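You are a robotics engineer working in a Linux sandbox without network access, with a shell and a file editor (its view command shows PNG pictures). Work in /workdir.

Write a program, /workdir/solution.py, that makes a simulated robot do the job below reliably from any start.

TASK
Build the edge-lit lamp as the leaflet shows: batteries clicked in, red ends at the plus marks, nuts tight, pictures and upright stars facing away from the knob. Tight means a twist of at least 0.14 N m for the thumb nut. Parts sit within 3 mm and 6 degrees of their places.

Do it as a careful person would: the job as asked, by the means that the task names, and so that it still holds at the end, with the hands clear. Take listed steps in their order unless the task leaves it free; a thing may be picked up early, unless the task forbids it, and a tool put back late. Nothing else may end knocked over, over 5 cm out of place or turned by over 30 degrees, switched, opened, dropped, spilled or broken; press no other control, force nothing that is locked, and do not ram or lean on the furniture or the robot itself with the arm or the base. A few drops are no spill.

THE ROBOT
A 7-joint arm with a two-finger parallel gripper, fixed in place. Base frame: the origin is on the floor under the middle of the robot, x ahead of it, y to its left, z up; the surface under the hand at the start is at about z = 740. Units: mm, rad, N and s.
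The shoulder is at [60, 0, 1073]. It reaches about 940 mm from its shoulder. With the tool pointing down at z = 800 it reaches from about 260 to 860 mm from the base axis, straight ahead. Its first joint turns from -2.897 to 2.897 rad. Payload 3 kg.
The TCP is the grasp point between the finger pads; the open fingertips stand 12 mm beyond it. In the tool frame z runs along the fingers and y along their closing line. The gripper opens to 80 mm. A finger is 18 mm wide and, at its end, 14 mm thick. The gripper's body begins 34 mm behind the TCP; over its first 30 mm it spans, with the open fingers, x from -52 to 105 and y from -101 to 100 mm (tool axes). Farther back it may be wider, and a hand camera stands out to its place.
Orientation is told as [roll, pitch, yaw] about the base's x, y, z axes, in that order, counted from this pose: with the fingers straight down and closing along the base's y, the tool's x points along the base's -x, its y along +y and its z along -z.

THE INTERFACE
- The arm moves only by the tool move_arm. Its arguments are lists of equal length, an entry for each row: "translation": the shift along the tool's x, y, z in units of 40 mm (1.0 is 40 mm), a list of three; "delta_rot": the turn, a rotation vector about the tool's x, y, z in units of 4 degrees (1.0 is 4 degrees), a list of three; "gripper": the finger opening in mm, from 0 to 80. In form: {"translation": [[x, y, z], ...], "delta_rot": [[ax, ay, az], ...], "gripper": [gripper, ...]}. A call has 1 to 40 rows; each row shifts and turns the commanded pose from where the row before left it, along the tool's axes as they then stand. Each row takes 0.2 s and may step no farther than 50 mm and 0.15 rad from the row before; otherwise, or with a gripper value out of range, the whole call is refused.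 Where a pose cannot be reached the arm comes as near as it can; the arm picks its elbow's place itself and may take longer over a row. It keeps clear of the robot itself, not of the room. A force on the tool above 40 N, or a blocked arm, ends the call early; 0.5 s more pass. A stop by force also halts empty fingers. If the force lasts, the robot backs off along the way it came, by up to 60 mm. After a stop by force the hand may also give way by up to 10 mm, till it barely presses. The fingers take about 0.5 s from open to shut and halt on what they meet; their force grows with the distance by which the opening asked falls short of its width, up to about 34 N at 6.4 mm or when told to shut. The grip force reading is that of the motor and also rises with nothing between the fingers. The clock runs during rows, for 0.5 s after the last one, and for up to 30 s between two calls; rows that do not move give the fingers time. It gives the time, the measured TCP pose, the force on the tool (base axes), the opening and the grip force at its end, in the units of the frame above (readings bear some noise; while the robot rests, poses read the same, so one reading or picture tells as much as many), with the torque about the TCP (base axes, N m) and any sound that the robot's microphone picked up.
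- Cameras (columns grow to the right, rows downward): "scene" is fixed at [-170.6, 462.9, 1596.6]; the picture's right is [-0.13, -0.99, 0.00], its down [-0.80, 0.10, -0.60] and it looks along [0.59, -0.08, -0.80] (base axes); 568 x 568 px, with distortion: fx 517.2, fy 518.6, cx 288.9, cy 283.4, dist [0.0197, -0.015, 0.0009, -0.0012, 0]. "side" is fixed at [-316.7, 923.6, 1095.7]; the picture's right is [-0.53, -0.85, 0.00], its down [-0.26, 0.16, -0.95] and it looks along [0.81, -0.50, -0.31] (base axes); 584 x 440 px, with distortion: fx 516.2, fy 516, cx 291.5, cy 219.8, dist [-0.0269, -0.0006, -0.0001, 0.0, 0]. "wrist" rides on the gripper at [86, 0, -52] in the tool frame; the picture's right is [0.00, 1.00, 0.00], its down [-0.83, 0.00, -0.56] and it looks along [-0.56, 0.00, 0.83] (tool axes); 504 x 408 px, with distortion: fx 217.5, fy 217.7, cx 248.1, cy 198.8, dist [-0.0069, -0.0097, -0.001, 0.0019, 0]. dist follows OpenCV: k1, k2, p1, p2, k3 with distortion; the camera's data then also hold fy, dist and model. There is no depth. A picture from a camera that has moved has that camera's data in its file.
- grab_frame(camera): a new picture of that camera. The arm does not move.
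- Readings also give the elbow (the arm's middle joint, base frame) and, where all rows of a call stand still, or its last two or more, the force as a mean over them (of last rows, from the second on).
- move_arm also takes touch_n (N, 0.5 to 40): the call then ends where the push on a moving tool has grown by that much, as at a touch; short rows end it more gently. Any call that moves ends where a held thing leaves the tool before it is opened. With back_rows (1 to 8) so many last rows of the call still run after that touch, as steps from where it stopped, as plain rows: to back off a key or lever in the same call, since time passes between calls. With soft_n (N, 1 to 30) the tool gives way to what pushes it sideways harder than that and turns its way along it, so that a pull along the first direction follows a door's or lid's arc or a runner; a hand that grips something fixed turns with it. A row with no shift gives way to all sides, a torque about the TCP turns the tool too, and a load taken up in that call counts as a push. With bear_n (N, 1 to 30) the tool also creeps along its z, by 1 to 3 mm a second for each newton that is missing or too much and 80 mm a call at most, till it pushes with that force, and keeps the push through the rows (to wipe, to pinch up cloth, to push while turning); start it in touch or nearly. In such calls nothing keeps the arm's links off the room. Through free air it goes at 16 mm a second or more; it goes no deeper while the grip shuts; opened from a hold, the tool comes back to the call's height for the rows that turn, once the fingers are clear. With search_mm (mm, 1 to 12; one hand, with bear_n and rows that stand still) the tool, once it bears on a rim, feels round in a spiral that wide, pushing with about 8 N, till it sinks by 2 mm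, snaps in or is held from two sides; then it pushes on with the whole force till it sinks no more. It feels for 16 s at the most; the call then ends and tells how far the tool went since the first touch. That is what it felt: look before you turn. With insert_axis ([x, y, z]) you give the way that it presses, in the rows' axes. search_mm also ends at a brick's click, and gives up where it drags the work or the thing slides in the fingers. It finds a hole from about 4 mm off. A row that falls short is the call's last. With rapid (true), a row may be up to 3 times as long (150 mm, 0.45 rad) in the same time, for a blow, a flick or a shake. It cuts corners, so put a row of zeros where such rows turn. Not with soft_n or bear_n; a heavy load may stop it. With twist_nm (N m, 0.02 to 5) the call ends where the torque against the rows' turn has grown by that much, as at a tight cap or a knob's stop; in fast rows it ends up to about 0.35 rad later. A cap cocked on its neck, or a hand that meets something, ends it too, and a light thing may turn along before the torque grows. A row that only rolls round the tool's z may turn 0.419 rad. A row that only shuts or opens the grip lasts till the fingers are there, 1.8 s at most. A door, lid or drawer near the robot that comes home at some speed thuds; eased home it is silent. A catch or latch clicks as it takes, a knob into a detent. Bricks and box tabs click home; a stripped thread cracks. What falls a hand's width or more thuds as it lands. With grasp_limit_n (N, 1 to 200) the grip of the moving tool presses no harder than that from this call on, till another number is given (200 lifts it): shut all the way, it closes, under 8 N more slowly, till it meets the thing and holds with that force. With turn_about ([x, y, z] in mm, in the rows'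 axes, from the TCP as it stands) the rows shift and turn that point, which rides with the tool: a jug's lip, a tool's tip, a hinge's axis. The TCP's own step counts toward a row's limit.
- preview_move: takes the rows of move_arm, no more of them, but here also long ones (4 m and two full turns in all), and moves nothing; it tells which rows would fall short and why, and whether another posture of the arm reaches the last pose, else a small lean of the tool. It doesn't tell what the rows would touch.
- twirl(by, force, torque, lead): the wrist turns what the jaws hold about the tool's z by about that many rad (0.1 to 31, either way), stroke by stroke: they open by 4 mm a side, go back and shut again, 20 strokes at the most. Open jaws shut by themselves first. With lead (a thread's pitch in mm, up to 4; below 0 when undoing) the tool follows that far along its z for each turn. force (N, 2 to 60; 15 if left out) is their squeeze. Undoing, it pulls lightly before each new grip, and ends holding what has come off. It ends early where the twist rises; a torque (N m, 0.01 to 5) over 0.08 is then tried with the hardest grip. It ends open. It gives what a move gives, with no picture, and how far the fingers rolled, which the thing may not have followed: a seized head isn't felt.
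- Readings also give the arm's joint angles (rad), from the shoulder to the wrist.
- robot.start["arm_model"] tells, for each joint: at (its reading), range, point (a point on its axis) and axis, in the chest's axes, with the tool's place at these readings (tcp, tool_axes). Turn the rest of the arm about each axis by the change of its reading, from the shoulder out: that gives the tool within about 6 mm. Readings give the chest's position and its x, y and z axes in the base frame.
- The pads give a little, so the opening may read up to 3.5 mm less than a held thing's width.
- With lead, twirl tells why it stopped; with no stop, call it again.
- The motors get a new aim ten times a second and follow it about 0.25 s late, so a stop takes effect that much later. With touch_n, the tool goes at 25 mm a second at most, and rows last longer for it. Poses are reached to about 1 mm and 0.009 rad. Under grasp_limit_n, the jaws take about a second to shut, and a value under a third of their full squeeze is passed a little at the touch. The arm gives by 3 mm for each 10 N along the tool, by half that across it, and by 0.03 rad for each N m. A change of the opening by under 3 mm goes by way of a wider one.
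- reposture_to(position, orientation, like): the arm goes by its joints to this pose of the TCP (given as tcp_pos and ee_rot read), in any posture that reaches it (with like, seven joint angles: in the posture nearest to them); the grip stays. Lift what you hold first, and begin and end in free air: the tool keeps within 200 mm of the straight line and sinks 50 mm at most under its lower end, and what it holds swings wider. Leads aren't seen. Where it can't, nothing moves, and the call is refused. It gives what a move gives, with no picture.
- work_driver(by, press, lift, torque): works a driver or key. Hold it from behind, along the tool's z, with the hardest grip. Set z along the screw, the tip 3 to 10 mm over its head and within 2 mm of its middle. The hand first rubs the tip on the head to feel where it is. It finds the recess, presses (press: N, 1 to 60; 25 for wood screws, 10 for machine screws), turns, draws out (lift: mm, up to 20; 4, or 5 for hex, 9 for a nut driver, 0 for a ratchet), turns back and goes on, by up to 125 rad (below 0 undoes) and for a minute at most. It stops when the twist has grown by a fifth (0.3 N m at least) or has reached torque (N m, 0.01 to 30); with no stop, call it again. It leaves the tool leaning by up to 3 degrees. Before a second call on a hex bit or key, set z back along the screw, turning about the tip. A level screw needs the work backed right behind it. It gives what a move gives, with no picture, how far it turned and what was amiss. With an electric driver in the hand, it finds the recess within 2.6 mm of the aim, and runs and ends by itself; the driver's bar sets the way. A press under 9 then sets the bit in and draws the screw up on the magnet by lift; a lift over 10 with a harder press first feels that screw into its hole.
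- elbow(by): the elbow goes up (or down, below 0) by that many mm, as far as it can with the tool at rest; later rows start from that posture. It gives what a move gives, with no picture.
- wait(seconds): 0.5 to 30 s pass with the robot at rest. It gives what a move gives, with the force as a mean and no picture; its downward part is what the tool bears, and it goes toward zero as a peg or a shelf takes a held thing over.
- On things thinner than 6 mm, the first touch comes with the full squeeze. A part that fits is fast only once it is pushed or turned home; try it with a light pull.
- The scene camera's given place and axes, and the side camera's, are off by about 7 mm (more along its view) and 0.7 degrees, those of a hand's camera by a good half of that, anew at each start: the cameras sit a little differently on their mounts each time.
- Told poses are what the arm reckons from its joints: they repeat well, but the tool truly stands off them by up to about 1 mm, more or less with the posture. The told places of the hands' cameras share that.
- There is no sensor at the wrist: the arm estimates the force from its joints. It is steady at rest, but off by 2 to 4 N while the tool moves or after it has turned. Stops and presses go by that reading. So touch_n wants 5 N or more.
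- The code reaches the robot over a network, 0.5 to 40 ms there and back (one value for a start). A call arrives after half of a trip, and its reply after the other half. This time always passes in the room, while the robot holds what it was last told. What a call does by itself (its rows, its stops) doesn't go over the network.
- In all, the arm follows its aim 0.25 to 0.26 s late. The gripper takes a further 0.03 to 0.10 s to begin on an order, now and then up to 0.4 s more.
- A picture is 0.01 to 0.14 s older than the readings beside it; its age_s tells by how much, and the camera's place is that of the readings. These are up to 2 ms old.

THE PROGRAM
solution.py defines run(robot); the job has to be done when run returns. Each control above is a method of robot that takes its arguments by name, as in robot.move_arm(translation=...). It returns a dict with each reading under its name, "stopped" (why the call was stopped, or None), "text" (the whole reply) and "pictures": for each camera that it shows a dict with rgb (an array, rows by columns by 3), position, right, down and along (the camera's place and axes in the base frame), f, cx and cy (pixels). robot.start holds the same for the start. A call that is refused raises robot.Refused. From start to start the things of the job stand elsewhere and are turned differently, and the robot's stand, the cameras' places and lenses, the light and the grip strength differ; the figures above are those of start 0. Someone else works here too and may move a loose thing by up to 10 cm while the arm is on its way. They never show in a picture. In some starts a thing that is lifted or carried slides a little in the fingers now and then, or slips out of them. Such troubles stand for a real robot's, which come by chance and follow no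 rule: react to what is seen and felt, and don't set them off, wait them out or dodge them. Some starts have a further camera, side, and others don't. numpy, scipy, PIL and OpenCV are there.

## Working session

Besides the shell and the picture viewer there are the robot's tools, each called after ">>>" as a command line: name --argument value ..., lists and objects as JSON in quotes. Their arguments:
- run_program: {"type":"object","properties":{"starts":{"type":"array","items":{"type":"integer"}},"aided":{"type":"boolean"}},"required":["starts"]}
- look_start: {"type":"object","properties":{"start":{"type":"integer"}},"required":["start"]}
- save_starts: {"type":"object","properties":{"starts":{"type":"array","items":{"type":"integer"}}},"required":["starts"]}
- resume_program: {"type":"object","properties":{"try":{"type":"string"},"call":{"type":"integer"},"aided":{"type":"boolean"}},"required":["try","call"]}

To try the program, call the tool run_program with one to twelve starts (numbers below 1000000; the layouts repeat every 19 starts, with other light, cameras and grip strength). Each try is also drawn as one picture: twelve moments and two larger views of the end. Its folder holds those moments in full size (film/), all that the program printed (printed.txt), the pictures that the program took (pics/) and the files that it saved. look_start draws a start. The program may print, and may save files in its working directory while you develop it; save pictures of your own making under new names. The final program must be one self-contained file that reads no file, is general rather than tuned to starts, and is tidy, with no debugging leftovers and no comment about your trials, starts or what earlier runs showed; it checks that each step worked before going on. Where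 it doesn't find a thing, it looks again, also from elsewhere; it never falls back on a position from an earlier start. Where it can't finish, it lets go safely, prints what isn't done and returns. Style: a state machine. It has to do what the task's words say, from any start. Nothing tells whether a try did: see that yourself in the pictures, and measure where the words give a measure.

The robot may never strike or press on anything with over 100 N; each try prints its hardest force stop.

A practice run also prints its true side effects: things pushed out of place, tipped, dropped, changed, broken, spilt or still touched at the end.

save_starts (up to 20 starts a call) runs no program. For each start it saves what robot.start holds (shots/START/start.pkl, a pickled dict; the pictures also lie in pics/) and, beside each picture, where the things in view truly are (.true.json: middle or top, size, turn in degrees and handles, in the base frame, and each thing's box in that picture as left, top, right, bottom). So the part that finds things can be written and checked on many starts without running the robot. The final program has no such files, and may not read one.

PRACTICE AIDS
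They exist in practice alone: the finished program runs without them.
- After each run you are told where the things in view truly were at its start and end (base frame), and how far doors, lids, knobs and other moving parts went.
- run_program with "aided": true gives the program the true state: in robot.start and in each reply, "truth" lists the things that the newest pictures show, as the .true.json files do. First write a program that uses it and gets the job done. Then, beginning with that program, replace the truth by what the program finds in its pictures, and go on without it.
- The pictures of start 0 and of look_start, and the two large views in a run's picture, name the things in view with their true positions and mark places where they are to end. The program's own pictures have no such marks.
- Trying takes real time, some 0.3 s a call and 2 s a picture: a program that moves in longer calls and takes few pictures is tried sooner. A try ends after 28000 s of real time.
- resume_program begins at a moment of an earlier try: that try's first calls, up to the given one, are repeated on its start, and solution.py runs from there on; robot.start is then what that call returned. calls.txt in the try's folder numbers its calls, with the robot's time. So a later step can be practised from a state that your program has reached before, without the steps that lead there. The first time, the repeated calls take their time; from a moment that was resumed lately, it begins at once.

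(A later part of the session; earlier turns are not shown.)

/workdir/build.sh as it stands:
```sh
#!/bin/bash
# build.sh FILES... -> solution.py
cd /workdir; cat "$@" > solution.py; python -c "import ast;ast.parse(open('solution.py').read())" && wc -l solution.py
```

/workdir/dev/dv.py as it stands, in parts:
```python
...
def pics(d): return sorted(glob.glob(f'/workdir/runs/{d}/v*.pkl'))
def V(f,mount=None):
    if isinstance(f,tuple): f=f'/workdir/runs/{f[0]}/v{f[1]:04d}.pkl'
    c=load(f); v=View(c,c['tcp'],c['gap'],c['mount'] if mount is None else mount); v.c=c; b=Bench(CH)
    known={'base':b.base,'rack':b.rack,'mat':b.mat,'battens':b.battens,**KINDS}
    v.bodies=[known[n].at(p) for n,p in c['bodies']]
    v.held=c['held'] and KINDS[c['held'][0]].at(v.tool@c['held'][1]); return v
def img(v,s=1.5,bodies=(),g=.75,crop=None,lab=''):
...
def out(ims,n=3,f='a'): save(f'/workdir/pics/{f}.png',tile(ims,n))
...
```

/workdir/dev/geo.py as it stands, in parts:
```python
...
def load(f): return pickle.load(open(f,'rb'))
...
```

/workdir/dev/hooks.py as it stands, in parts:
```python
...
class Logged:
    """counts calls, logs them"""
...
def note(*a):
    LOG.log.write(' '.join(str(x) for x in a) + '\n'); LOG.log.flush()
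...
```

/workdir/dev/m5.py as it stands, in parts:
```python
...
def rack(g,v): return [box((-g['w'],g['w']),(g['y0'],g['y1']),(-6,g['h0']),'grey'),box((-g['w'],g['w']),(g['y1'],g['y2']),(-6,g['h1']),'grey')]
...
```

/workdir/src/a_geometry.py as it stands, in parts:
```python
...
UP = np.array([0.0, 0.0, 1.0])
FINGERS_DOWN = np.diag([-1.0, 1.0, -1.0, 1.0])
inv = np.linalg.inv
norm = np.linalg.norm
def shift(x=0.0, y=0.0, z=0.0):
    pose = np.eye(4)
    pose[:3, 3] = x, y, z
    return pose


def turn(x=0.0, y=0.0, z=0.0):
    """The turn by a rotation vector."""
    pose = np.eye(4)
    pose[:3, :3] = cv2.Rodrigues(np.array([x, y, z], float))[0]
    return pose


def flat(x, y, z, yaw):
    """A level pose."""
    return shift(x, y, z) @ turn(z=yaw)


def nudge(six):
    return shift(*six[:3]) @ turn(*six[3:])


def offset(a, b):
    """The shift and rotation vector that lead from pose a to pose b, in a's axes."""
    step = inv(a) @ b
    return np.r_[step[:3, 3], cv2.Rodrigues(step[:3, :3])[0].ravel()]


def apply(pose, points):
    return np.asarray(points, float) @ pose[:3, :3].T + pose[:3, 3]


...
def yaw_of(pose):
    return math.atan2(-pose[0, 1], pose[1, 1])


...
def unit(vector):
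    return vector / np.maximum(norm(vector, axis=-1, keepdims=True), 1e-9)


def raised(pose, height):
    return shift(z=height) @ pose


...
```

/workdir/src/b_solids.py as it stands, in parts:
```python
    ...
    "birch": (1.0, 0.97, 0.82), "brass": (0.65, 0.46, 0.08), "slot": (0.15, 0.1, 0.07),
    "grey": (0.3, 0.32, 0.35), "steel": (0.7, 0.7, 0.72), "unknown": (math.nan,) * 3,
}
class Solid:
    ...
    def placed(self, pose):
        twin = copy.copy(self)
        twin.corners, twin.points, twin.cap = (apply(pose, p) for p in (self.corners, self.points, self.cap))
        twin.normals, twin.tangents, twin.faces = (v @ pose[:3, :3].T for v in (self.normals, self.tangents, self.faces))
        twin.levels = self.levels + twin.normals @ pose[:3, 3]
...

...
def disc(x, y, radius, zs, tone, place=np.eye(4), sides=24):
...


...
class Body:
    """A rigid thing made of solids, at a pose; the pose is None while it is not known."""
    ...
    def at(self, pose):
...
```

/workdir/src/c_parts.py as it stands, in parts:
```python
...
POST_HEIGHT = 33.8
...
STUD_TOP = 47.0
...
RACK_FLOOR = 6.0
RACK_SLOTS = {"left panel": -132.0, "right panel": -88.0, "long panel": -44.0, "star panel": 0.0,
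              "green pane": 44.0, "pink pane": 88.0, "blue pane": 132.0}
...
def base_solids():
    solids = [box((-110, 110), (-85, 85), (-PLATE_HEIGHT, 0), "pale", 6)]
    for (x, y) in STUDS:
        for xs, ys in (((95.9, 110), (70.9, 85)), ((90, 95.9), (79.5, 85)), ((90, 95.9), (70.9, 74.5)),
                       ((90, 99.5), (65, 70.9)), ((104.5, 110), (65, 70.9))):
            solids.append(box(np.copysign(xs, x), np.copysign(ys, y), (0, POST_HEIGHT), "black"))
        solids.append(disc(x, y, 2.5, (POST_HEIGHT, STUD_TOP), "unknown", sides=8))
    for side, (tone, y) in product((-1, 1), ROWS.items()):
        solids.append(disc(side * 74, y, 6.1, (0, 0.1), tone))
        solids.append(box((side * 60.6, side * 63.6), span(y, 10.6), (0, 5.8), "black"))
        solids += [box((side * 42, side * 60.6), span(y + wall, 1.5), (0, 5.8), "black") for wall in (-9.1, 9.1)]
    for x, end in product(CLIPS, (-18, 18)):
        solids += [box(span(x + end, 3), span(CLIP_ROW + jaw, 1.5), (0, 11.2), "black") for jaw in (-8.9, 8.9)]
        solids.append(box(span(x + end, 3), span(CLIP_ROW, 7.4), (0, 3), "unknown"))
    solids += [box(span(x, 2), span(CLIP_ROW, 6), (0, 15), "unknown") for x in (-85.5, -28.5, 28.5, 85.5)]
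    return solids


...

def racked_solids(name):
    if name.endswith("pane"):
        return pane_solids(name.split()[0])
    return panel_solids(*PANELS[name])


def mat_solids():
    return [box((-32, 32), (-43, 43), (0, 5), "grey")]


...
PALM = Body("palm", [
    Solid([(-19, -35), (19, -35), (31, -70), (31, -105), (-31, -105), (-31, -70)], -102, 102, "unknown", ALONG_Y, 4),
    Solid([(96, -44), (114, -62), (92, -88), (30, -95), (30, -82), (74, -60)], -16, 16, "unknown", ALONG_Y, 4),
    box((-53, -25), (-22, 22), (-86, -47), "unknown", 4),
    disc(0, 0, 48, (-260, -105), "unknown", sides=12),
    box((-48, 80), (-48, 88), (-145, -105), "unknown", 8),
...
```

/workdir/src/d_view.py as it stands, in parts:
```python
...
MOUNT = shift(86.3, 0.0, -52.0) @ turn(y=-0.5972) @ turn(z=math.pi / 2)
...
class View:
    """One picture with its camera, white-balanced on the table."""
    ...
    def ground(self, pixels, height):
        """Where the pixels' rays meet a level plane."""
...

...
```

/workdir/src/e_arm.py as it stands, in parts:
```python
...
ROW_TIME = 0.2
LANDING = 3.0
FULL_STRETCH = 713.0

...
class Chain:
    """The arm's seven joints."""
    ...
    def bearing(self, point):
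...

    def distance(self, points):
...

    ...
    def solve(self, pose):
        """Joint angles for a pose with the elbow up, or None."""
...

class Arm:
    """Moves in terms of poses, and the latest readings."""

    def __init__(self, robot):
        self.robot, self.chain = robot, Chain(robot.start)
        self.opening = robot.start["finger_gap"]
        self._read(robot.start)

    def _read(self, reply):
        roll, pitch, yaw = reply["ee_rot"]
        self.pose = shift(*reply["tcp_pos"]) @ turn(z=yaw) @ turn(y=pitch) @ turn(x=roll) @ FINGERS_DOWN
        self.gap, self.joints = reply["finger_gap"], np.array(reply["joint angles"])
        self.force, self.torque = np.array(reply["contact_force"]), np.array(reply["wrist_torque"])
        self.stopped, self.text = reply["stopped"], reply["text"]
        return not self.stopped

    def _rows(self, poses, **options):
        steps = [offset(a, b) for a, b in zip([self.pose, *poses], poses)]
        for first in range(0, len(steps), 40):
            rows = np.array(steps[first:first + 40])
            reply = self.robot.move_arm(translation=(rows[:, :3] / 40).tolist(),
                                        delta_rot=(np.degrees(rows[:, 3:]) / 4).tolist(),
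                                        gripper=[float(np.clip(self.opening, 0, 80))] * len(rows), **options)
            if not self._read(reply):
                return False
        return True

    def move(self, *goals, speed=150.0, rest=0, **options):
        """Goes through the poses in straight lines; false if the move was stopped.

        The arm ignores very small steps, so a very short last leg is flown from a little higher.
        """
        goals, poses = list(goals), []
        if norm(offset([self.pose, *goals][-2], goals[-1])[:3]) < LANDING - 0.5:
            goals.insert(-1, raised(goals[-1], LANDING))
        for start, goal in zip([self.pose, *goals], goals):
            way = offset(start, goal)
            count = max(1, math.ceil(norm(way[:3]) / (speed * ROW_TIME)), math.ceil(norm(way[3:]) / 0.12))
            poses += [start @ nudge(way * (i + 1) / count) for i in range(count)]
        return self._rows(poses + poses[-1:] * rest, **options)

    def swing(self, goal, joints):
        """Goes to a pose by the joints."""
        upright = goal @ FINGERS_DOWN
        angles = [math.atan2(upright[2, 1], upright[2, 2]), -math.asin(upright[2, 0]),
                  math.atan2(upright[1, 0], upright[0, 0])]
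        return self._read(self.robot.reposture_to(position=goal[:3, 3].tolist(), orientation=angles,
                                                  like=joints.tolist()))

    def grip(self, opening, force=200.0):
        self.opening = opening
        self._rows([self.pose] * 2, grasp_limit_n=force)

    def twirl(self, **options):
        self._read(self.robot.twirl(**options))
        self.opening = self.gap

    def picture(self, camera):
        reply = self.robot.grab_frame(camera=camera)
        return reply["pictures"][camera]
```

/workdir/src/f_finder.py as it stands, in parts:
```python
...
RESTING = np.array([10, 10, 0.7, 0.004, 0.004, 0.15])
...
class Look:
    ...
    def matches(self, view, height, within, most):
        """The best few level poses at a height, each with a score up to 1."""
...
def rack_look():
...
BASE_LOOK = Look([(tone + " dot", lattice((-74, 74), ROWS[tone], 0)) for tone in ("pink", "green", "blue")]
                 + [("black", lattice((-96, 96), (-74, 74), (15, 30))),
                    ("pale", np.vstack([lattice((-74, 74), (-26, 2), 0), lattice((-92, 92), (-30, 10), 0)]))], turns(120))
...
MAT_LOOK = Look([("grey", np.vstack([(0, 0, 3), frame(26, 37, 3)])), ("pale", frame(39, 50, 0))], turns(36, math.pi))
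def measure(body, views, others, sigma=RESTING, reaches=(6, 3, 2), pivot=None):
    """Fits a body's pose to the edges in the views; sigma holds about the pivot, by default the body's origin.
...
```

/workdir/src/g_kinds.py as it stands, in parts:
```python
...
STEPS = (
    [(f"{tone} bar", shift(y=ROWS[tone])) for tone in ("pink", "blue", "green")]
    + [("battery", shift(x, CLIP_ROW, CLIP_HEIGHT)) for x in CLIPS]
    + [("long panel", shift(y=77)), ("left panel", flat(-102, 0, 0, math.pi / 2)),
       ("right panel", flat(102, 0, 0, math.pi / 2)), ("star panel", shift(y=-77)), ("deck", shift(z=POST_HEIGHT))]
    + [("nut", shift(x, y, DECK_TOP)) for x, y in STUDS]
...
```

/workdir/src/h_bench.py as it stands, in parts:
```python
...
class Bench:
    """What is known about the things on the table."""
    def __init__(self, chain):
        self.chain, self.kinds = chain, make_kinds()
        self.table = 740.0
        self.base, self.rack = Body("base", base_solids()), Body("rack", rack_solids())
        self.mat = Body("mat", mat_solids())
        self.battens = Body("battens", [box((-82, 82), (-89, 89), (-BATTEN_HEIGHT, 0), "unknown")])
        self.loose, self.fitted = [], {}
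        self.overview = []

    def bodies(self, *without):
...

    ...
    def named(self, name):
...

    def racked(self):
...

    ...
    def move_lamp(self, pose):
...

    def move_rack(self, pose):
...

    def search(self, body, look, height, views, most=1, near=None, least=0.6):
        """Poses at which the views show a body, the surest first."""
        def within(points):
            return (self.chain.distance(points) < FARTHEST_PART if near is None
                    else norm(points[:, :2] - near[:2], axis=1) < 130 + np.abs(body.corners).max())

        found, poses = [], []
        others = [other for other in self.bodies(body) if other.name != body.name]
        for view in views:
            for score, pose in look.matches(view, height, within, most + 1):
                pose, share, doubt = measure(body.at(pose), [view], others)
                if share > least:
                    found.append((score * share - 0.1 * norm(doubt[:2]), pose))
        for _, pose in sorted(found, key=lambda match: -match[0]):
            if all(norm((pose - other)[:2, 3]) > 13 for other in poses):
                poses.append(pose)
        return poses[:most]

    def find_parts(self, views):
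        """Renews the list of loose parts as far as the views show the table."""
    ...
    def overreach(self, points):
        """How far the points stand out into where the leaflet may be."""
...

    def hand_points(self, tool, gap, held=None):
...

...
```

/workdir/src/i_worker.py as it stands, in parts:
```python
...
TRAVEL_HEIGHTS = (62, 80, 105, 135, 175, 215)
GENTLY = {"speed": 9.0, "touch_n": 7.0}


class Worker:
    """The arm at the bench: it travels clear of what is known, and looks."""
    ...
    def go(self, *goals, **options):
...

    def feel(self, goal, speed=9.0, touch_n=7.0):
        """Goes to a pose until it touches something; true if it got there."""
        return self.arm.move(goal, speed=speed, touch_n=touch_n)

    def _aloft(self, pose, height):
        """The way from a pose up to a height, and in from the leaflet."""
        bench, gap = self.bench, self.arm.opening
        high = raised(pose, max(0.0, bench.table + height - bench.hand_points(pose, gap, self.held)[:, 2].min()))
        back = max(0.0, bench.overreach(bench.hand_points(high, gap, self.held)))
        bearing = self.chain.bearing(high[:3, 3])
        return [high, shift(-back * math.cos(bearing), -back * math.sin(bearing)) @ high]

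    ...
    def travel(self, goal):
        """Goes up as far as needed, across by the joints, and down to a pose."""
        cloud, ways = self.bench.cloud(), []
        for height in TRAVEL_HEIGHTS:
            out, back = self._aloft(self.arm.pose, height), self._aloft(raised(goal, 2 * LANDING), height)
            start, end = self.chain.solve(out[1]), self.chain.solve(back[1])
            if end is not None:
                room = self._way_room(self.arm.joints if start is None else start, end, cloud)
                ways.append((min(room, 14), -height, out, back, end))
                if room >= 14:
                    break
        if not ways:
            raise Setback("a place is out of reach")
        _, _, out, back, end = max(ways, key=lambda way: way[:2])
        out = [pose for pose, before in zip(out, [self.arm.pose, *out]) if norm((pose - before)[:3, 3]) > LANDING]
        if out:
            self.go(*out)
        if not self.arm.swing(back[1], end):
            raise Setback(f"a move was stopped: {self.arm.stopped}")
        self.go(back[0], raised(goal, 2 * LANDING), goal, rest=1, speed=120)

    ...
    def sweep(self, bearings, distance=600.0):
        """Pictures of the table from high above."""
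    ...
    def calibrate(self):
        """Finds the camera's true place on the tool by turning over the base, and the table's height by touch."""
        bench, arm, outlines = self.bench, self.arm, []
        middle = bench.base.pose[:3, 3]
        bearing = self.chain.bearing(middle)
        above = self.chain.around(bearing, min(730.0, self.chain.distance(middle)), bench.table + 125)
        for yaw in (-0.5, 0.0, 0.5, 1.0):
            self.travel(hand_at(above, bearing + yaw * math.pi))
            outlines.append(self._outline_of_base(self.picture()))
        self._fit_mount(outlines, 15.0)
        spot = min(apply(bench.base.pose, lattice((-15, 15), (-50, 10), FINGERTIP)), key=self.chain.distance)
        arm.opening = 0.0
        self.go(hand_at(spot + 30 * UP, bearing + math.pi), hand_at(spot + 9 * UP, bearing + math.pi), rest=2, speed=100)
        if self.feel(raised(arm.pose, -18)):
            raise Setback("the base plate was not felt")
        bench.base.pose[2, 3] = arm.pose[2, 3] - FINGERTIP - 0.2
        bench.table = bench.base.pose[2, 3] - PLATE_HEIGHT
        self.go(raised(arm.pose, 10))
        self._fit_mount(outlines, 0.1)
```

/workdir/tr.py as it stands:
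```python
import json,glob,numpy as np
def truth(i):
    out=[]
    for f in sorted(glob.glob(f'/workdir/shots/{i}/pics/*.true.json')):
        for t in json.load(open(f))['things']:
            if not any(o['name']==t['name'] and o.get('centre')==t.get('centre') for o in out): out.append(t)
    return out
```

```bash
cd /workdir; python - <<'E'
import re
s=open('src/e_arm.py').read()
s=s.replace("LANDING = 3.0\n","")
s=s[:s.index("class Arm:")]+'''class Arm:
    """Moves in terms of poses. The aim is the pose last asked for, the pose is the one measured."""

    def __init__(self, robot):
        self.robot, self.chain = robot, Chain(robot.start)
        self.opening = robot.start["finger_gap"]
        self._read(robot.start)

    def _read(self, reply, aim=None):
        roll, pitch, yaw = reply["ee_rot"]
        self.pose = shift(*reply["tcp_pos"]) @ turn(z=yaw) @ turn(y=pitch) @ turn(x=roll) @ FINGERS_DOWN
        self.gap, self.joints = reply["finger_gap"], np.array(reply["joint angles"])
        self.force, self.torque = np.array(reply["contact_force"]), np.array(reply["wrist_torque"])
        self.stopped, self.text = reply["stopped"], reply["text"]
        self.aim = self.pose if aim is None or self.stopped else aim
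        return not self.stopped

    def _rows(self, poses, **options):
        for first in range(0, len(poses), 40):
            batch = poses[first:first + 40]
            rows = np.array([offset(a, b) for a, b in zip([self.aim, *batch], batch)])
            reply = self.robot.move_arm(translation=(rows[:, :3] / 40).tolist(),
                                        delta_rot=(np.degrees(rows[:, 3:]) / 4).tolist(),
                                        gripper=[float(np.clip(self.opening, 0, 80))] * len(rows), **options)
            if not self._read(reply, batch[-1]):
                return False
        return True

    def move(self, *goals, speed=150.0, rest=0, **options):
        """Goes through the poses in straight lines; false if the move was stopped."""
        poses = []
        for start, goal in zip([self.aim, *goals], goals):
            way = offset(start, goal)
            count = max(1, math.ceil(norm(way[:3]) / (speed * ROW_TIME)), math.ceil(norm(way[3:]) / 0.12))
            poses += [start @ nudge(way * (i + 1) / count) for i in range(count)]
        return self._rows(poses + poses[-1:] * rest, **options)

    def feel(self, step, speed=9.0, touch_n=8.0):
        """Shifts the tool until it touches something; true if it went all the way."""
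        start, way = self.aim, unit(step)
        if self.move(shift(*step) @ start, speed=speed, touch_n=touch_n):
            return True
        if norm(offset(start, self.pose)[3:]) < 0.02:
            self.aim = shift(*way * ((self.pose - start)[:3, 3] @ way)) @ start
        return False

    def bear(self, force, rows=3, **options):
        """Presses straight down, wherever that takes the tool."""
        self._rows([self.aim] * rows, bear_n=force, insert_axis=(-self.aim[2, :3]).tolist(), **options)
        self.aim = self.pose

    def swing(self, goal, joints):
        """Goes to a pose by the joints."""
        upright = goal @ FINGERS_DOWN
        angles = [math.atan2(upright[2, 1], upright[2, 2]), -math.asin(upright[2, 0]),
                  math.atan2(upright[1, 0], upright[0, 0])]
        return self._read(self.robot.reposture_to(position=goal[:3, 3].tolist(), orientation=angles,
                                                  like=joints.tolist()), goal)

    def grip(self, opening, force=200.0):
        self.opening = opening
        self._rows([self.aim] * 2, grasp_limit_n=force)

    def twirl(self, **options):
        self._read(self.robot.twirl(**options))
        self.opening = self.gap

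    def picture(self, camera):
        return self.robot.grab_frame(camera=camera)["pictures"][camera]
'''
open('src/e_arm.py','w').write(s)

s=open('src/i_worker.py').read()
s=s.replace('GENTLY = {"speed": 9.0, "touch_n": 7.0}\n','')
a=s.index("    def feel(self, goal"); b=s.index("    def _aloft")
s=s[:a]+s[b:]
s=s.replace("self._aloft(self.arm.pose, height), self._aloft(raised(goal, 2 * LANDING), height)","self._aloft(self.arm.aim, height), self._aloft(goal, height)")
s=s.replace("zip(out, [self.arm.pose, *out]) if norm((pose - before)[:3, 3]) > LANDING]","zip(out, [self.arm.aim, *out]) if norm((pose - before)[:3, 3]) > 2]")
s=s.replace("self.go(back[0], raised(goal, 2 * LANDING), goal, rest=1, speed=120)","self.go(back[0], goal, rest=1, speed=120)")
s=s.replace("if self.feel(raised(arm.pose, -18)):","if arm.feel(-18 * UP):").replace("self.go(raised(arm.pose, 10))","self.go(raised(arm.aim, 10))")
open('src/i_worker.py','w').write(s)

s=open('src/c_parts.py').read()
a=s.index("def racked_solids"); b=s.index("def mat_solids")
s=s[:a]+s[b:]
s=s.replace('disc(x, y, 2.5, (POST_HEIGHT, STUD_TOP), "unknown", sides=8)','disc(x, y, 2.5, (POST_HEIGHT, STUD_TOP), "unknown", sides=8)').replace(' "steel": (0.7, 0.7, 0.72),','')
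open('src/c_parts.py','w').write(s)

s=open('src/h_bench.py').read()
s=s.replace('''    def search(self, body,''','''    def filled_rack(self):
        """The rack and what stands in it, as one body."""
        solids = [solid.placed(shift(y=RACK_SLOTS[part.name])) for part in self.racked() for solid in part.solids]
        return Body("rack", self.rack.solids + solids, self.rack.pose)

    def search(self, body,''')
s=s.replace("        self.loose, self.fitted = [], {}\n","        self.loose, self.fitted = [self.kinds[name].at(None) for name in RACK_SLOTS], {}\n")
s=s.replace("        others = [other for other in self.bodies(body) if other.name != body.name]\n","        others = [other for other in self.bodies() if body.name not in (other.name, other.name in RACK_SLOTS and \"rack\")]\n")
open('src/h_bench.py','w').write(s)
E
cat > src/j_planner.py <<'E'


# ---------------------------------------------------------------------------- choosing grips

HOVER = 45.0
RELEASE = 1.5


class Plan:
    """A loose part, the grip to take it with, and the pose that it is to get."""

    def __init__(self, part, grip, opening, goal, cost):
        self.part, self.grip, self.opening, self.goal, self.cost = part, grip, opening, goal, cost


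def strain(bench, tool, gap, cloud, rise, least):
    """How awkward it is to come straight down to a tool pose; infinite where that can't be done."""
    chain, poses = bench.chain, [raised(tool, height) for height in (0, 12, 28, rise)]
    slack = FULL_STRETCH - max(map(chain.stretch, poses))
    if slack < 0 or bench.overreach(bench.hand_points(tool, gap)) > 35:
        return math.inf
    near = cloud[norm(cloud - tool[:3, 3], axis=1) < 330]
    finger_room, palm_room = np.min([bench.room(pose, gap, near) for pose in poses], 0)
    joints = chain.solve(tool) if finger_room > least and palm_room > 2 else None
    arm_room = -1 if joints is None else bench.arm_room(joints, cloud)
    if arm_room < 0:
        return math.inf
    return sum(2 * max(0.0, 1 - room / ample) ** 2
               for room, ample in ((finger_room, 3), (palm_room, 12), (arm_room, 20), (slack, 12)))


def pick_strain(bench, part, grip, cloud):
    """The strain of a pick, and the opening to come down with."""
    tool = part.pose @ grip.pick
    if PALM.at(tool).distance(apply(part.pose, part.points)) < 4:
        return math.inf, None
    rise = part.depth + 15 if part.name in RACK_SLOTS else HOVER
    for spare, extra in ((14, 0.0), (9, 0.3), (5, 1.0)):
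        cost = strain(bench, tool, grip.width + spare, cloud, rise, 0.8)
        if cost < math.inf:
            return cost + extra, grip.width + spare
    return math.inf, None


def best_plan(bench, parts, goals, direct=True):
    """The easiest way to bring one of the parts to one of the goals, or None."""
    best = None
    for part in parts:
        cloud = bench.cloud(part, *([bench.battens] if part.name == "deck" else []))
        for grip in part.grips:
            if best and grip.cost >= best.cost:
                break
            cost, opening = pick_strain(bench, part, grip, cloud) if grip.direct or not direct else (math.inf, None)
            for goal in goals if cost < math.inf else ():
                total = grip.cost + cost + strain(bench, goal @ grip.hold, grip.width, cloud, part.depth + 10, -1.5)
                if total < (best.cost if best else math.inf):
                    best = Plan(part, grip, opening, goal, total)
    return best
E
cat > dev/t3.py <<'E'
def survey(w):
    B, ch = w.bench, w.chain
    scene = View(w.arm.picture('scene'))
    b = ch.bearing(scene.ground(scene.centre, 740)[0]); V = w.sweep(b + np.array([-.33, .1, .53]))
    B.base.pose = B.search(B.base, BASE_LOOK, 751, V)[0]
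    B.move_rack(B.search(B.filled_rack(), rack_look(), 746, V)[0])
    w.calibrate()
    for v in V: v.pose = v.tool @ w.mount
    B.move_rack(B.search(B.filled_rack(), rack_look(), B.table + RACK_FLOOR, V)[0])
    m = B.search(B.mat, MAT_LOOK, B.table, V, least=.66)
    B.mat.pose = m[0] if m else None
    B.find_parts(V); B.overview = V
    note('found', [(p.name, p.pose[:3, 3].round().tolist()) for p in B.loose], B.table, six(MOUNT, w.mount))
def six(a, b): return (offset(a, b) * [1, 1, 1, 1e3, 1e3, 1e3]).round(1)
IN_HAND = np.array([2.5, 0.25, 1.0, 0.006, 0.05, 0.006])
def step(w, i):
    B, arm = w.bench, w.arm
    name, seat = STEPS[i]; kind = B.kinds[name]
    plan = best_plan(B, B.named(name), [B.base.pose @ seat @ f for f in kind.flips])
    if not plan: note('NOPLAN', name); return
    part, grip = plan.part, plan.grip; seat = inv(B.base.pose) @ plan.goal
    note('STEP', i, name, 'cost', round(plan.cost, 2), 'open', plan.opening, 'grip', grip.hold[:3, 3], grip.hold[:3, 2], grip.hold[0, 0])
    w.travel(raised(part.pose @ grip.pick, HOVER)); v = w.picture()
    if name in RACK_SLOTS:
        pose, share, sd = measure(B.filled_rack(), [v], [b for b in B.bodies(B.rack, *B.racked())], RESTING * [.4, .4, 1, 1, 1, .2], (8, 4, 2)); note(' rack', six(B.rack.pose, pose), round(share, 2), sd); B.move_rack(pose)
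    else:
        pose, share, sd = measure(part, [v], B.bodies(part), RESTING, (9, 4, 2)); note(' part', six(part.pose, pose), round(share, 2), sd); part.pose = flat(*pose[:3, 3], yaw_of(pose))
    tool = part.pose @ grip.pick; arm.opening = plan.opening
    w.go(raised(tool, HOVER), raised(tool, 22), speed=80, rest=1)
    if not arm.feel(-22 * UP, 20): note(' touched at', arm.pose[2, 3] - tool[2, 3])
    arm.grip(0)
    err = offset(arm.pose, tool)[:3] * [1, 0, 1]
    B.loose.remove(part); w.held = part.at(shift(*err) @ inv(grip.hold))
    w.go(raised(arm.aim, 35), speed=50)
    goal = lambda: B.base.pose @ seat @ inv(w.held.pose)
    w.travel(raised(goal(), kind.depth + 8))
    for k in range(2):
        v = w.picture(); held = w.held.at(v.tool @ w.held.pose)
        pose, share, sd = measure(B.base, [v], B.bodies(B.base) + [held], np.array([2, 2, .3, .001, .001, .02]), (5, 2, 2)); note(' base', six(B.base.pose, pose), round(share, 2), sd); B.move_lamp(flat(*pose[:2, 3], B.base.pose[2, 3], yaw_of(pose)))
        pose, share, sd = measure(held, [v], B.bodies(), IN_HAND, (5, 2, 2), v.tool); note(' held', six(v.tool, pose @ inv(w.held.pose)), round(share, 2), sd); w.held.pose = inv(v.tool) @ pose
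        w.go(raised(goal(), kind.depth + 4), rest=1)
    note(' off', six(B.base.pose @ seat, arm.pose @ w.held.pose))
    arm.feel(-(kind.depth + 8) * UP); short = arm.pose[2, 3] - goal()[2, 3]; note(' short', round(short, 1))
    if short > 2:
        arm.bear(20 if name == 'battery' else 12, search_mm=2.5); note(' searched', six(B.base.pose @ seat, arm.pose @ w.held.pose))
    if name == 'nut':
        arm.twirl(by=31, force=15, torque=.2, lead=1.0); note(' twirled', six(B.base.pose @ seat, arm.pose @ w.held.pose))
    arm.grip(grip.width + RELEASE if 'bar' in name else grip.width + 8); w.held = None; B.fitted[i] = part; part.pose = B.base.pose @ seat
    w.go(raised(arm.aim, 40), speed=60, rest=1); v = w.picture()
    pose, share, sd = measure(B.base, [v], B.bodies(B.base), np.array([2, 2, .3, .001, .001, .02]), (5, 2, 2)); note(' base', six(B.base.pose, pose), round(share, 2)); B.move_lamp(flat(*pose[:2, 3], B.base.pose[2, 3], yaw_of(pose)))
    pose, share, sd = measure(part, [v], B.bodies(part), np.array([2, 2, 3, .02, .02, .02]), (5, 2, 2)); note(' DONE', six(part.pose, pose), round(share, 2))
def run(robot):
    global LOG
    LOG = Logged(robot); w = Worker(LOG); survey(w)
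    for i in range(10):
        try: step(w, i)
        except Setback as e: note('SETBACK', e); break
E
./build.sh src/[a-z]_*.py dev/hooks.py dev/t3.py
```

```text
1202 solution.py
```

>>> run_program --starts '[11,9]'

```text
start 11: the program crashed; ended at 34 s after 25 calls; force stops 0; side effects: none; picture: runs/009_start11/film.png
truly, at the start (base frame, mm): lamp base middle [503.0, 480.0, 769.0], turned -48.0 degrees; green light bar middle [190.0, 586.0, 749.0], turned -49.0 degrees; pink light bar middle [244.0, 593.0, 749.0], turned -36.0 degrees; blue light bar middle [138.0, 552.0, 749.0], turned -58.0 degrees; short panel middle [539.0, 187.0, 763.0], turned -51.0 degrees; short panel middle [573.0, 215.0, 763.0], turned -51.0 degrees; long panel middle [607.0, 243.0, 763.0], turned -51.0 degrees; star panel middle [641.0, 271.0, 763.0], turned -51.0 degrees; green pane middle [675.0, 299.0, 786.0], turned -51.0 degrees; pink pane middle [709.0, 327.0, 805.0], turned -51.0 degrees; blue pane middle [743.0, 354.0, 822.0], turned -51.0 degrees; slotted deck middle [307.0, 716.0, 773.0], turned -42.0 degrees; battery middle [448.0, 208.0, 747.0], turned 26.0 degrees; battery middle [331.0, 425.0, 747.0], turned -5.0 degrees; battery middle [612.0, 376.0, 747.0], turned 78.0 degrees; thumb nut middle [311.0, 525.0, 747.0], turned 171.0 degrees
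truly, at the end (base frame, mm): lamp base middle [503.0, 480.0, 769.0], turned -48.0 degrees; green light bar middle [190.0, 586.0, 749.0], turned -49.0 degrees; pink light bar middle [244.0, 593.0, 749.0], turned -36.0 degrees; blue light bar middle [138.0, 552.0, 749.0], turned -58.0 degrees; short panel middle [539.0, 187.0, 763.0], turned -51.0 degrees; short panel middle [573.0, 215.0, 763.0], turned -51.0 degrees; long panel middle [607.0, 243.0, 763.0], turned -51.0 degrees; star panel middle [641.0, 271.0, 763.0], turned -51.0 degrees; green pane middle [675.0, 299.0, 786.0], turned -51.0 degrees; pink pane middle [709.0, 327.0, 805.0], turned -51.0 degrees; blue pane middle [743.0, 354.0, 822.0], turned -51.0 degrees; slotted deck middle [307.0, 716.0, 773.0], turned -42.0 degrees; battery middle [448.0, 208.0, 747.0], turned 26.0 degrees; battery middle [331.0, 425.0, 747.0], turned -5.0 degrees; battery middle [612.0, 376.0, 747.0], turned 78.0 degrees; thumb nut middle [311.0, 525.0, 747.0], turned 171.0 degrees
Traceback (most recent call last):
  File "solution.py", line 1199, in run
    LOG = Logged(robot); w = Worker(LOG); survey(w)
                                          ~~~~~~^^^
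  File "solution.py", line 1154, in survey
    B.move_rack(B.search(B.filled_rack(), rack_look(), B.table + RACK_FLOOR, V)[0])
                ~~~~~~~~~~~~~~~~~~~~~~~~~~~~~~~~~~~~~~~~~~~~~~~~~~~~~~~~~~~~~~~^^^
IndexError: list index out of range

start 9: the program ran to its end; ended at 124 s after 91 calls; force stops 0; side effects: none; picture: runs/009_start9/film.png
truly, at the start (base frame, mm): lamp base middle [549.0, 487.0, 769.0], turned -41.0 degrees; green light bar middle [295.0, 557.0, 749.0], turned -72.0 degrees; pink light bar middle [100.0, 552.0, 749.0], turned 133.0 degrees; blue light bar middle [175.0, 596.0, 749.0], turned -171.0 degrees; short panel middle [633.0, 179.0, 763.0], turned -40.0 degrees; short panel middle [661.0, 213.0, 763.0], turned -40.0 degrees; long panel middle [689.0, 246.0, 763.0], turned -40.0 degrees; star panel middle [718.0, 280.0, 763.0], turned -40.0 degrees; green pane middle [746.0, 314.0, 786.0], turned -40.0 degrees; pink pane middle [774.0, 347.0, 805.0], turned -40.0 degrees; blue pane middle [803.0, 381.0, 822.0], turned -40.0 degrees; slotted deck middle [352.0, 724.0, 773.0], turned -55.0 degrees; battery middle [393.0, 439.0, 747.0], turned 130.0 degrees; battery middle [498.0, 243.0, 747.0], turned 24.0 degrees; battery middle [369.0, 316.0, 747.0], turned -150.0 degrees; thumb nut middle [207.0, 455.0, 747.0], turned 24.0 degrees
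truly, at the end (base frame, mm): lamp base middle [550.0, 488.0, 769.0], turned -42.0 degrees; green light bar middle [524.0, 458.0, 760.0], turned -42.0 degrees; pink light bar middle [542.0, 479.0, 760.0], turned -42.0 degrees; blue light bar middle [561.0, 500.0, 760.0], turned 138.0 degrees; short panel middle [633.0, 179.0, 763.0], turned -40.0 degrees; short panel middle [661.0, 213.0, 763.0], turned -40.0 degrees; long panel middle [689.0, 246.0, 763.0], turned -40.0 degrees; star panel middle [718.0, 280.0, 763.0], turned -40.0 degrees; green pane middle [746.0, 314.0, 786.0], turned -40.0 degrees; pink pane middle [774.0, 347.0, 805.0], turned -40.0 degrees; blue pane middle [803.0, 381.0, 822.0], turned -40.0 degrees; slotted deck middle [352.0, 724.0, 773.0], turned -55.0 degrees; battery middle [393.0, 439.0, 747.0], turned 130.0 degrees; battery middle [498.0, 243.0, 747.0], turned 24.0 degrees; battery middle [373.0, 317.0, 747.0], turned -149.0 degrees; thumb nut middle [207.0, 455.0, 747.0], turned 24.0 degrees
```

```bash
cd /workdir; cat > dev/lg.sh <<'E'
#!/bin/bash
# lg.sh RUN FROM TO : compact log
awk -v a=${2:-0} -v b=${3:-99999} '{ if ($1 ~ /^[0-9]+$/) n=$1; if (n>=a && n<=b) print }' /workdir/runs/$1/log.txt | grep -v ' picture$' | sed 's/, /,/g; s/{}//; s/  */ /g' | cut -c1-${4:-230}
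E
chmod +x dev/lg.sh; dev/lg.sh 009_start9 22; grep found runs/009_start9/log.txt
```

```text
 23 t29.6 move 9 [505.8,458.1,771.5] [0.0,0.004,-2.356] F[-3.4,2.0,-1.4] T[0.35,-0.43,-0.05] g0.0/23.3 
 24 t31.7 move 10 {'touch_n': 8.0} [506.3,458.6,763.0] [0.0,0.004,-2.356] F[0.0,1.0,-0.1] T[-0.16,0.11,0.08] g0.0/23.1 stopped in row 8: the force on the tool changed by as much as was asked; the commanded pose now lies on the row
 25 t32.5 move 1 [505.7,458.2,772.0] [0.0,0.004,-2.356] F[0.5,0.0,-1.0] T[-0.01,0.01,0.15] g0.0/23.1 
found [('left panel',[633.0,178.0,746.0]),('right panel',[661.0,212.0,746.0]),('long panel',[689.0,245.0,747.0]),('star panel',[718.0,279.0,747.0]),('green pane',[746.0,313.0,747.0]),('pink pane',[774.0,346.0,747.0]),('blue pane',
STEP 0 pink bar cost 0.0 open 28 grip [ 0. 0. 20.] [ 0. 0. -1.] -1.0
 26 t38.4 move 2 [505.2,457.9,831.1] [0.0,0.004,-2.356] F[1.1,0.5,-0.9] T[-0.05,0.02,-0.06] g0.0/23.3 
 27 t42.1 repo 0 [100.9,551.4,831.4] [-0.004,0.0,2.318] F[-0.4,0.8,0.8] T[-0.19,-0.01,0.04] g0.0/23.6 
 28 t43.5 move 4 [100.9,551.6,804.4] [-0.004,0.0,2.318] F[1.1,0.5,-0.8] T[-0.11,0.11,-0.03] g0.0/23.4 
 part [ 0.5 -0.1 -1.1 -0.6 -1. -4.4] 0.98 [0.13 0.06 0.44 0. 0. 0. ]
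 30 t44.9 move 4 [100.2,551.5,780.1] [-0.004,0.0,2.311] F[1.0,0.3,-0.7] T[-0.14,0.15,0.01] g27.9/0.0 
 31 t46.6 move 6 {'touch_n': 8.0} [100.2,552.1,758.2] [-0.004,0.0,2.309] F[0.0,-0.4,-0.6] T[0.07,-0.02,-0.17] g27.9/0.0 
 32 t47.7 move 2 {'grasp_limit_n': 200.0} [100.3,552.0,758.2] [-0.004,0.0,2.309] F[-0.1,-0.5,-0.1] T[0.1,-0.03,-0.17] g13.3/29.7 
 33 t49.0 move 4 [100.4,551.3,793.7] [-0.002,0.0,2.309] F[0.4,-0.9,-0.9] T[0.14,-0.08,-0.08] g13.3/29.9 
 34 t49.9 move 1 [100.3,551.3,821.5] [-0.002,0.0,2.311] F[-1.4,0.9,-0.3] T[-0.18,-0.13,-0.06] g13.3/29.9 
 35 t53.7 repo 0 [542.6,476.9,821.5] [0.0,-0.005,-0.708] F[2.4,-0.9,2.2] T[-0.58,0.38,-0.1] g13.3/30.4 
 36 t55.0 move 4 [542.0,477.1,784.2] [0.0,-0.005,-0.712] F[2.1,-2.1,2.3] T[-0.38,0.29,-0.1] g13.3/30.1 
 base [-0.3 0.1 0.2 0. 0.1 0.6] 0.98 [0.02 0.03 0.05 0. 0. 0. ]
 held [ 0.1 0.2 -1.6 -0.7 -13.3 -3.3] 0.82 [0.15 0.05 0.33 0. 0.01 0. ]
 38 t56.1 move 2 [542.1,476.9,778.2] [0.002,0.014,-0.714] F[2.3,-1.5,2.5] T[-0.59,0.23,-0.01] g13.3/30.1 
 base [ 0.1 0. 0.1 0.2 -0.7 -0.1] 0.99 [0.02 0.03 0.05 0. 0. 0. ]
 held [-0. -0. 0. 0.9 -2.9 0.2] 0.81 [0.15 0.04 0.35 0. 0.01 0. ]
 40 t57.2 move 2 [542.0,477.1,778.4] [0.002,0.014,-0.714] F[2.1,-1.2,1.9] T[-0.58,0.21,-0.03] g13.3/30.3 
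 off [ 0. -0.1 9.5 1.8 -2.2 0.1]
 41 t59.6 move 8 {'touch_n': 8.0} [542.7,477.5,769.8] [0.0,0.01,-0.714] F[1.2,-0.3,1.7] T[-0.14,0.2,0.11] g13.3/30.0 stopped in row 8: the force on the tool changed by as much as was asked; the commanded pose now lies on the row's
 short 0.9
 42 t61.0 move 2 {'grasp_limit_n': 200.0} [542.2,477.8,768.8] [-0.002,0.016,-0.714] F[1.6,-0.2,0.5] T[0.09,0.29,0.11] g15.3/0.1 
 43 t62.5 move 5 [542.0,477.7,809.0] [-0.002,0.016,-0.714] F[0.7,0.1,-1.3] T[0.1,0.29,-0.03] g15.3/0.0 
 base [ 0.1 0. 0. 0.5 -0.6 -0. ] 0.98
 DONE [ 0.6 0.5 -0.5 4.1 18.1 1. ] 0.92
STEP 1 blue bar cost 1.85 open 28 grip [ 0. 0. 20.] [ 0. 0. -1.] -1.0
 45 t65.0 move 1 [541.9,477.7,812.9] [-0.002,0.016,-0.714] F[1.3,-0.4,-1.0] T[0.21,0.15,-0.03] g15.3/0.0 
 46 t67.4 repo 0 [177.5,595.2,814.0] [-0.004,0.0,0.154] F[0.0,0.5,-1.0] T[0.3,0.06,0.08] g15.3/0.1 
 47 t69.3 move 3 [176.3,595.6,805.6] [-0.004,0.0,0.154] F[0.2,0.4,-1.6] T[0.24,-0.02,-0.02] g15.3/0.0 
 part [-0.1 0.9 -0.4 0.1 -1.4 -3.2] 0.97 [0.21 0.08 0.47 0. 0. 0. ]
 49 t70.7 move 4 [175.9,596.2,781.8] [-0.004,0.0,0.154] F[-0.7,0.0,-0.9] T[0.28,-0.08,0.05] g28.2/0.0 
 50 t72.4 move 6 {'touch_n': 8.0} [176.1,596.7,759.2] [-0.004,0.0,0.154] F[0.2,0.5,0.2] T[0.0,0.04,0.03] g28.2/0.1 
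 51 t73.6 move 2 {'grasp_limit_n': 200.0} [176.1,596.6,759.0] [-0.004,0.0,0.154] F[0.1,0.7,0.1] T[0.0,0.03,0.03] g13.3/29.5 
 52 t74.9 move 4 [176.1,596.1,795.1] [-0.004,0.0,0.154] F[0.8,-0.6,-1.7] T[0.2,0.19,-0.03] g13.3/29.9 
 53 t75.6 move 1 [176.1,595.4,820.4] [-0.005,0.0,0.154] F[-0.4,0.3,-0.3] T[-0.01,0.05,-0.01] g13.3/30.8 
 54 t78.1 repo 0 [559.7,498.8,821.7] [0.003,0.002,-0.709] F[2.2,-0.6,-0.1] T[-0.1,0.45,-0.12] g13.3/29.9 
 55 t80.1 move 4 [561.1,498.9,783.8] [0.004,0.002,-0.71] F[0.9,-0.7,-0.3] T[-0.2,0.22,-0.06] g13.3/30.3 
 base [ 0. 0.2 0.4 -0.2 -0.6 -0.5] 0.97 [0.02 0.03 0.05 0. 0. 0. ]
 held [ -0.1 0.2 0.8 -0.7 -10.2 0.2] 0.91 [0.16 0.05 0.38 0.01 0.01 0. ]
 57 t81.3 move 2 [560.3,498.5,780.9] [0.0,0.009,-0.711] F[1.6,0.1,-0.4] T[-0.21,0.29,-0.07] g13.3/30.0 
 base [-0.2 -0.2 0.5 -0.1 -0.5 -0.1] 0.96 [0.02 0.03 0.05 0. 0. 0. ]
 held [-0.2 0. 0.5 -0.7 1.9 0.1] 0.92 [0.16 0.05 0.38 0.01 0.01 0. ]
 59 t82.4 move 2 [560.3,498.7,781.7] [0.0,0.009,-0.711] F[1.5,0.8,-0.4] T[-0.21,0.26,-0.01] g13.3/30.4 
 off [ 0.1 0.2 10.3 1.4 0.7 0.4]
 60 t84.7 move 8 {'touch_n': 8.0} [560.1,499.0,771.4] [0.0,0.004,-0.71] F[0.8,-1.7,1.6] T[0.05,-0.05,0.12] g13.3/30.3 stopped in row 8: the force on the tool changed by as much as was asked; the commanded pose now lies on the row'
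 short 0.0
 61 t86.1 move 2 {'grasp_limit_n': 200.0} [559.7,498.6,771.1] [-0.005,0.005,-0.71] F[-1.4,-3.8,0.2] T[0.12,-0.05,-0.07] g16.3/1.4 
 62 t87.6 move 5 [560.0,499.0,811.4] [-0.005,0.005,-0.71] F[0.7,-1.5,0.3] T[0.08,0.09,-0.08] g15.6/0.0 
 base [-0. -2.3 0.2 -0.2 -0.7 -1.6] 0.95
 DONE [ 0.4 0.5 -1.2 5.6 -8.8 0.3] 0.96
STEP 2 green bar cost 1.85 open 28 grip [ 0. 0. 20.] [ 0. 0. -1.] -1.0
 64 t89.8 move 1 [560.1,499.0,813.7] [-0.005,0.005,-0.71] F[0.5,-1.1,1.5] T[-0.07,0.0,-0.1] g15.6/0.0 
 65 t93.5 repo 0 [296.7,556.4,814.4] [0.0,-0.002,1.885] F[-2.0,0.7,-1.0] T[0.46,-0.38,0.04] g15.6/0.1 
 66 t94.6 move 3 [296.7,556.7,805.5] [0.0,-0.002,1.883] F[-3.6,-1.1,-0.1] T[0.57,-0.6,-0.03] g15.6/0.1 
 part [ 0.6 0.6 -0.5 -2.8 -1.5 -1.7] 0.99 [0.13 0.06 0.32 0. 0. 0. ]
 68 t96.0 move 4 [295.5,556.3,781.3] [0.0,-0.002,1.883] F[-2.9,0.5,-0.2] T[0.45,-0.31,0.04] g27.9/0.1 
 69 t97.7 move 6 {'touch_n': 8.0} [295.6,556.8,759.1] [0.0,-0.002,1.883] F[-0.5,0.7,-0.5] T[-0.04,-0.1,-0.04] g27.9/0.0 
 70 t98.8 move 2 {'grasp_limit_n': 200.0} [295.6,556.8,759.2] [0.0,-0.002,1.883] F[-0.4,0.9,-0.2] T[-0.08,-0.08,-0.05] g13.3/29.8 
 71 t100.2 move 4 [295.8,556.7,794.5] [0.002,0.0,1.883] F[-0.2,-0.1,-1.7] T[0.0,-0.27,-0.06] g13.3/30.3 
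 72 t101.2 move 2 [295.3,556.8,838.9] [0.002,0.0,1.883] F[-1.5,0.1,-1.3] T[-0.05,-0.2,-0.11] g13.3/30.5 
 73 t103.3 repo 0 [523.0,454.1,839.1] [0.002,-0.002,2.423] F[-1.3,-0.1,-0.3] T[0.08,-0.25,0.0] g13.3/29.7 
 74 t104.8 move 5 [522.2,454.7,784.5] [0.002,0.0,2.431] F[-1.0,-0.2,-1.8] T[0.06,-0.33,-0.07] g13.3/29.9 
 base [ 0. -0.3 0.2 -0.1 -0.5 0.2] 0.91 [0.02 0.03 0.06 0. 0. 0. ]
 held [ 0.3 0.3 -0.7 2.7 -7.9 0. ] 0.98 [0.11 0.04 0.23 0. 0. 0. ]
 76 t105.9 move 2 [521.3,455.0,779.7] [0.0,0.007,2.431] F[-1.3,-0.5,-1.4] T[0.19,-0.32,-0.02] g13.3/29.9 
 base [-0.2 0. 0.1 0.1 -0.3 -0.1] 0.9 [0.02 0.03 0.06 0. 0. 0. ]
 held [-0.1 0. 0. 3. -2.9 0.2] 0.98 [0.12 0.03 0.22 0. 0. 0. ]
 78 t107.0 move 2 [521.5,455.1,779.7] [0.007,0.011,2.431] F[-1.3,-0.4,-2.0] T[0.11,-0.34,0.0] g13.3/30.2 
 off [0.5 0.1 9.8 1.3 0.1 2.3]
 79 t109.3 move 8 {'touch_n': 8.0} [522.3,454.6,770.3] [0.007,0.002,2.433] F[0.2,-0.6,1.4] T[0.0,0.18,-0.01] g13.3/30.3 stopped in row 8: the force on the tool changed by as much as was asked; the commanded pose now lies on the ro
 short 0.4
 80 t110.7 move 2 {'grasp_limit_n': 200.0} [523.2,455.6,771.5] [0.002,0.007,2.431] F[4.1,4.9,1.9] T[-0.23,0.16,-0.14] g16.0/2.1 
 81 t112.2 move 5 [521.6,454.8,810.0] [0.007,0.007,2.433] F[0.3,0.2,1.7] T[-0.03,0.18,-0.08] g15.0/0.0 
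 base [ 0.4 3.4 0.4 0.2 0.1 -19.9] 0.89
 DONE [ 0.7 -0.3 -0.7 -7.9 -5.3 -1.5] 0.99
STEP 3 battery cost 0.62 open 28 grip [0. 0. 7.] [ 0. 0. -1.] -1.0
 83 t113.6 move 1 [521.5,454.6,813.8] [0.007,0.007,2.433] F[0.7,1.2,1.0] T[-0.04,0.17,-0.09] g15.0/0.0 
 84 t116.0 repo 0 [370.4,316.1,814.4] [0.001,0.0,-2.613] F[1.6,0.8,0.1] T[-0.11,0.19,-0.08] g15.0/0.1 
 85 t117.2 move 3 [370.2,315.4,799.2] [0.002,-0.001,-2.615] F[1.1,1.0,1.5] T[-0.08,0.13,-0.08] g15.0/0.1 
 part [ 0.2 -0.1 0.2 -0. -0.5 -1. ] 0.99 [0.43 0.13 0.51 0. 0. 0.01]
 87 t118.5 move 4 [370.1,315.6,776.2] [0.004,-0.001,-2.615] F[1.2,0.8,1.3] T[-0.09,0.26,-0.05] g28.2/0.0 
 88 t120.3 move 6 {'touch_n': 8.0} [370.2,315.5,754.4] [0.004,-0.001,-2.615] F[0.1,0.2,0.1] T[0.13,-0.07,-0.04] g28.2/0.0 
 89 t121.4 move 2 {'grasp_limit_n': 200.0} [370.2,315.5,754.3] [0.004,-0.001,-2.615] F[-0.1,-0.1,-0.2] T[0.16,-0.03,-0.02] g12.6/30.2 
 90 t122.7 move 4 [369.6,315.2,789.4] [0.004,-0.001,-2.615] F[0.0,-1.0,-0.6] T[0.06,-0.03,0.01] g0.0/22.8 
 91 t123.5 move 1 [370.3,315.7,790.9] [0.002,0.002,-2.615] F[-0.1,0.8,0.7] T[-0.04,-0.05,-0.02] g0.0/23.1 stopped in row 1: the held thing left the tool; the commanded pose is now the measured one
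SETBACK a move was stopped: stopped in row 1: the held thing left the tool; the commanded pose is now the measured one
found [('left panel', [633.0, 178.0, 746.0]), ('right panel', [661.0, 212.0, 746.0]), ('long panel', [689.0, 245.0, 747.0]), ('star panel', [718.0, 279.0, 747.0]), ('green pane', [746.0, 313.0, 747.0]), ('pink pane', [774.0, 346.0, 747.0]), ('blue pane', [802.0, 380.0, 748.0]), ('battery', [370.0, 316.0, 747.0]), ('battery', [393.0, 439.0, 747.0]), ('battery', [499.0, 242.0, 747.0]), ('deck', [352.0, 723.0, 761.0]), ('nut', [467.0, 394.0, 740.0]), ('nut', [208.0, 455.0, 740.0]), ('nut', [425.0, 370.0, 740.0]), ('nut', [310.0, 409.0, 740.0]), ('blue bar', [176.0, 595.0, 740.0]), ('pink bar', [101.0, 551.0, 740.0]), ('green bar', [296.0, 556.0, 740.0])] 739.8 [-2.2  3.3 -0.3  3.9 -2.6 -3.3]
```

```bash
cd /workdir; cat > /tmp/a.py <<'E'
exec(open('/workdir/dev/dv.py').read())
ims=[]
for run in ('009_start11','009_start9'):
    fs=pics(run); print([f[-8:-4] for f in fs][:9]); mount=load(pics('009_start9')[-1])['mount'] if run[-1]=='9' else MOUNT
    B=Bench(CH); R=B.filled_rack()
    for f in fs[:3]:
        v=V(f,mount)
        for s,p in rack_look().matches(v,746,lambda p:CH.distance(p)<930,2):
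            q,sh,sd=measure(R.at(p),[v],[]); print(run,f[-8:],round(s,2),round(sh,2),q[:3,3],sd); v.bodies=[]; ims.append(img(v,1.5,[R.at(q)],crop=(100,0,504,330)))
out(ims[:4],2)
E
python /tmp/a.py
```

```text
['0004', '0007', '0010', '0013', '0016', '0019', '0022']
009_start11 0007.pkl 0.7 0.76 [638.96 270.61 742.74] [0.11 0.05 0.18 0.   0.   0.  ]
009_start11 0007.pkl 0.69 0.31 [656.29 249.51 743.96] [0.55 0.09 0.36 0.   0.   0.  ]
['0004', '0007', '0010', '0013', '0016', '0019', '0022', '0029', '0037']
009_start9 0004.pkl 0.98 0.92 [717.7  279.01 746.79] [0.08 0.08 0.13 0.   0.   0.  ]
009_start9 0004.pkl 0.86 0.92 [717.7  279.01 746.79] [0.07 0.08 0.13 0.   0.   0.  ]
009_start9 0007.pkl 0.95 0.91 [718.36 279.57 746.12] [0.12 0.05 0.12 0.   0.   0.  ]
009_start9 0007.pkl 0.75 0.34 [735.76 265.   745.66] [0.7  0.1  0.33 0.   0.   0.  ]
```

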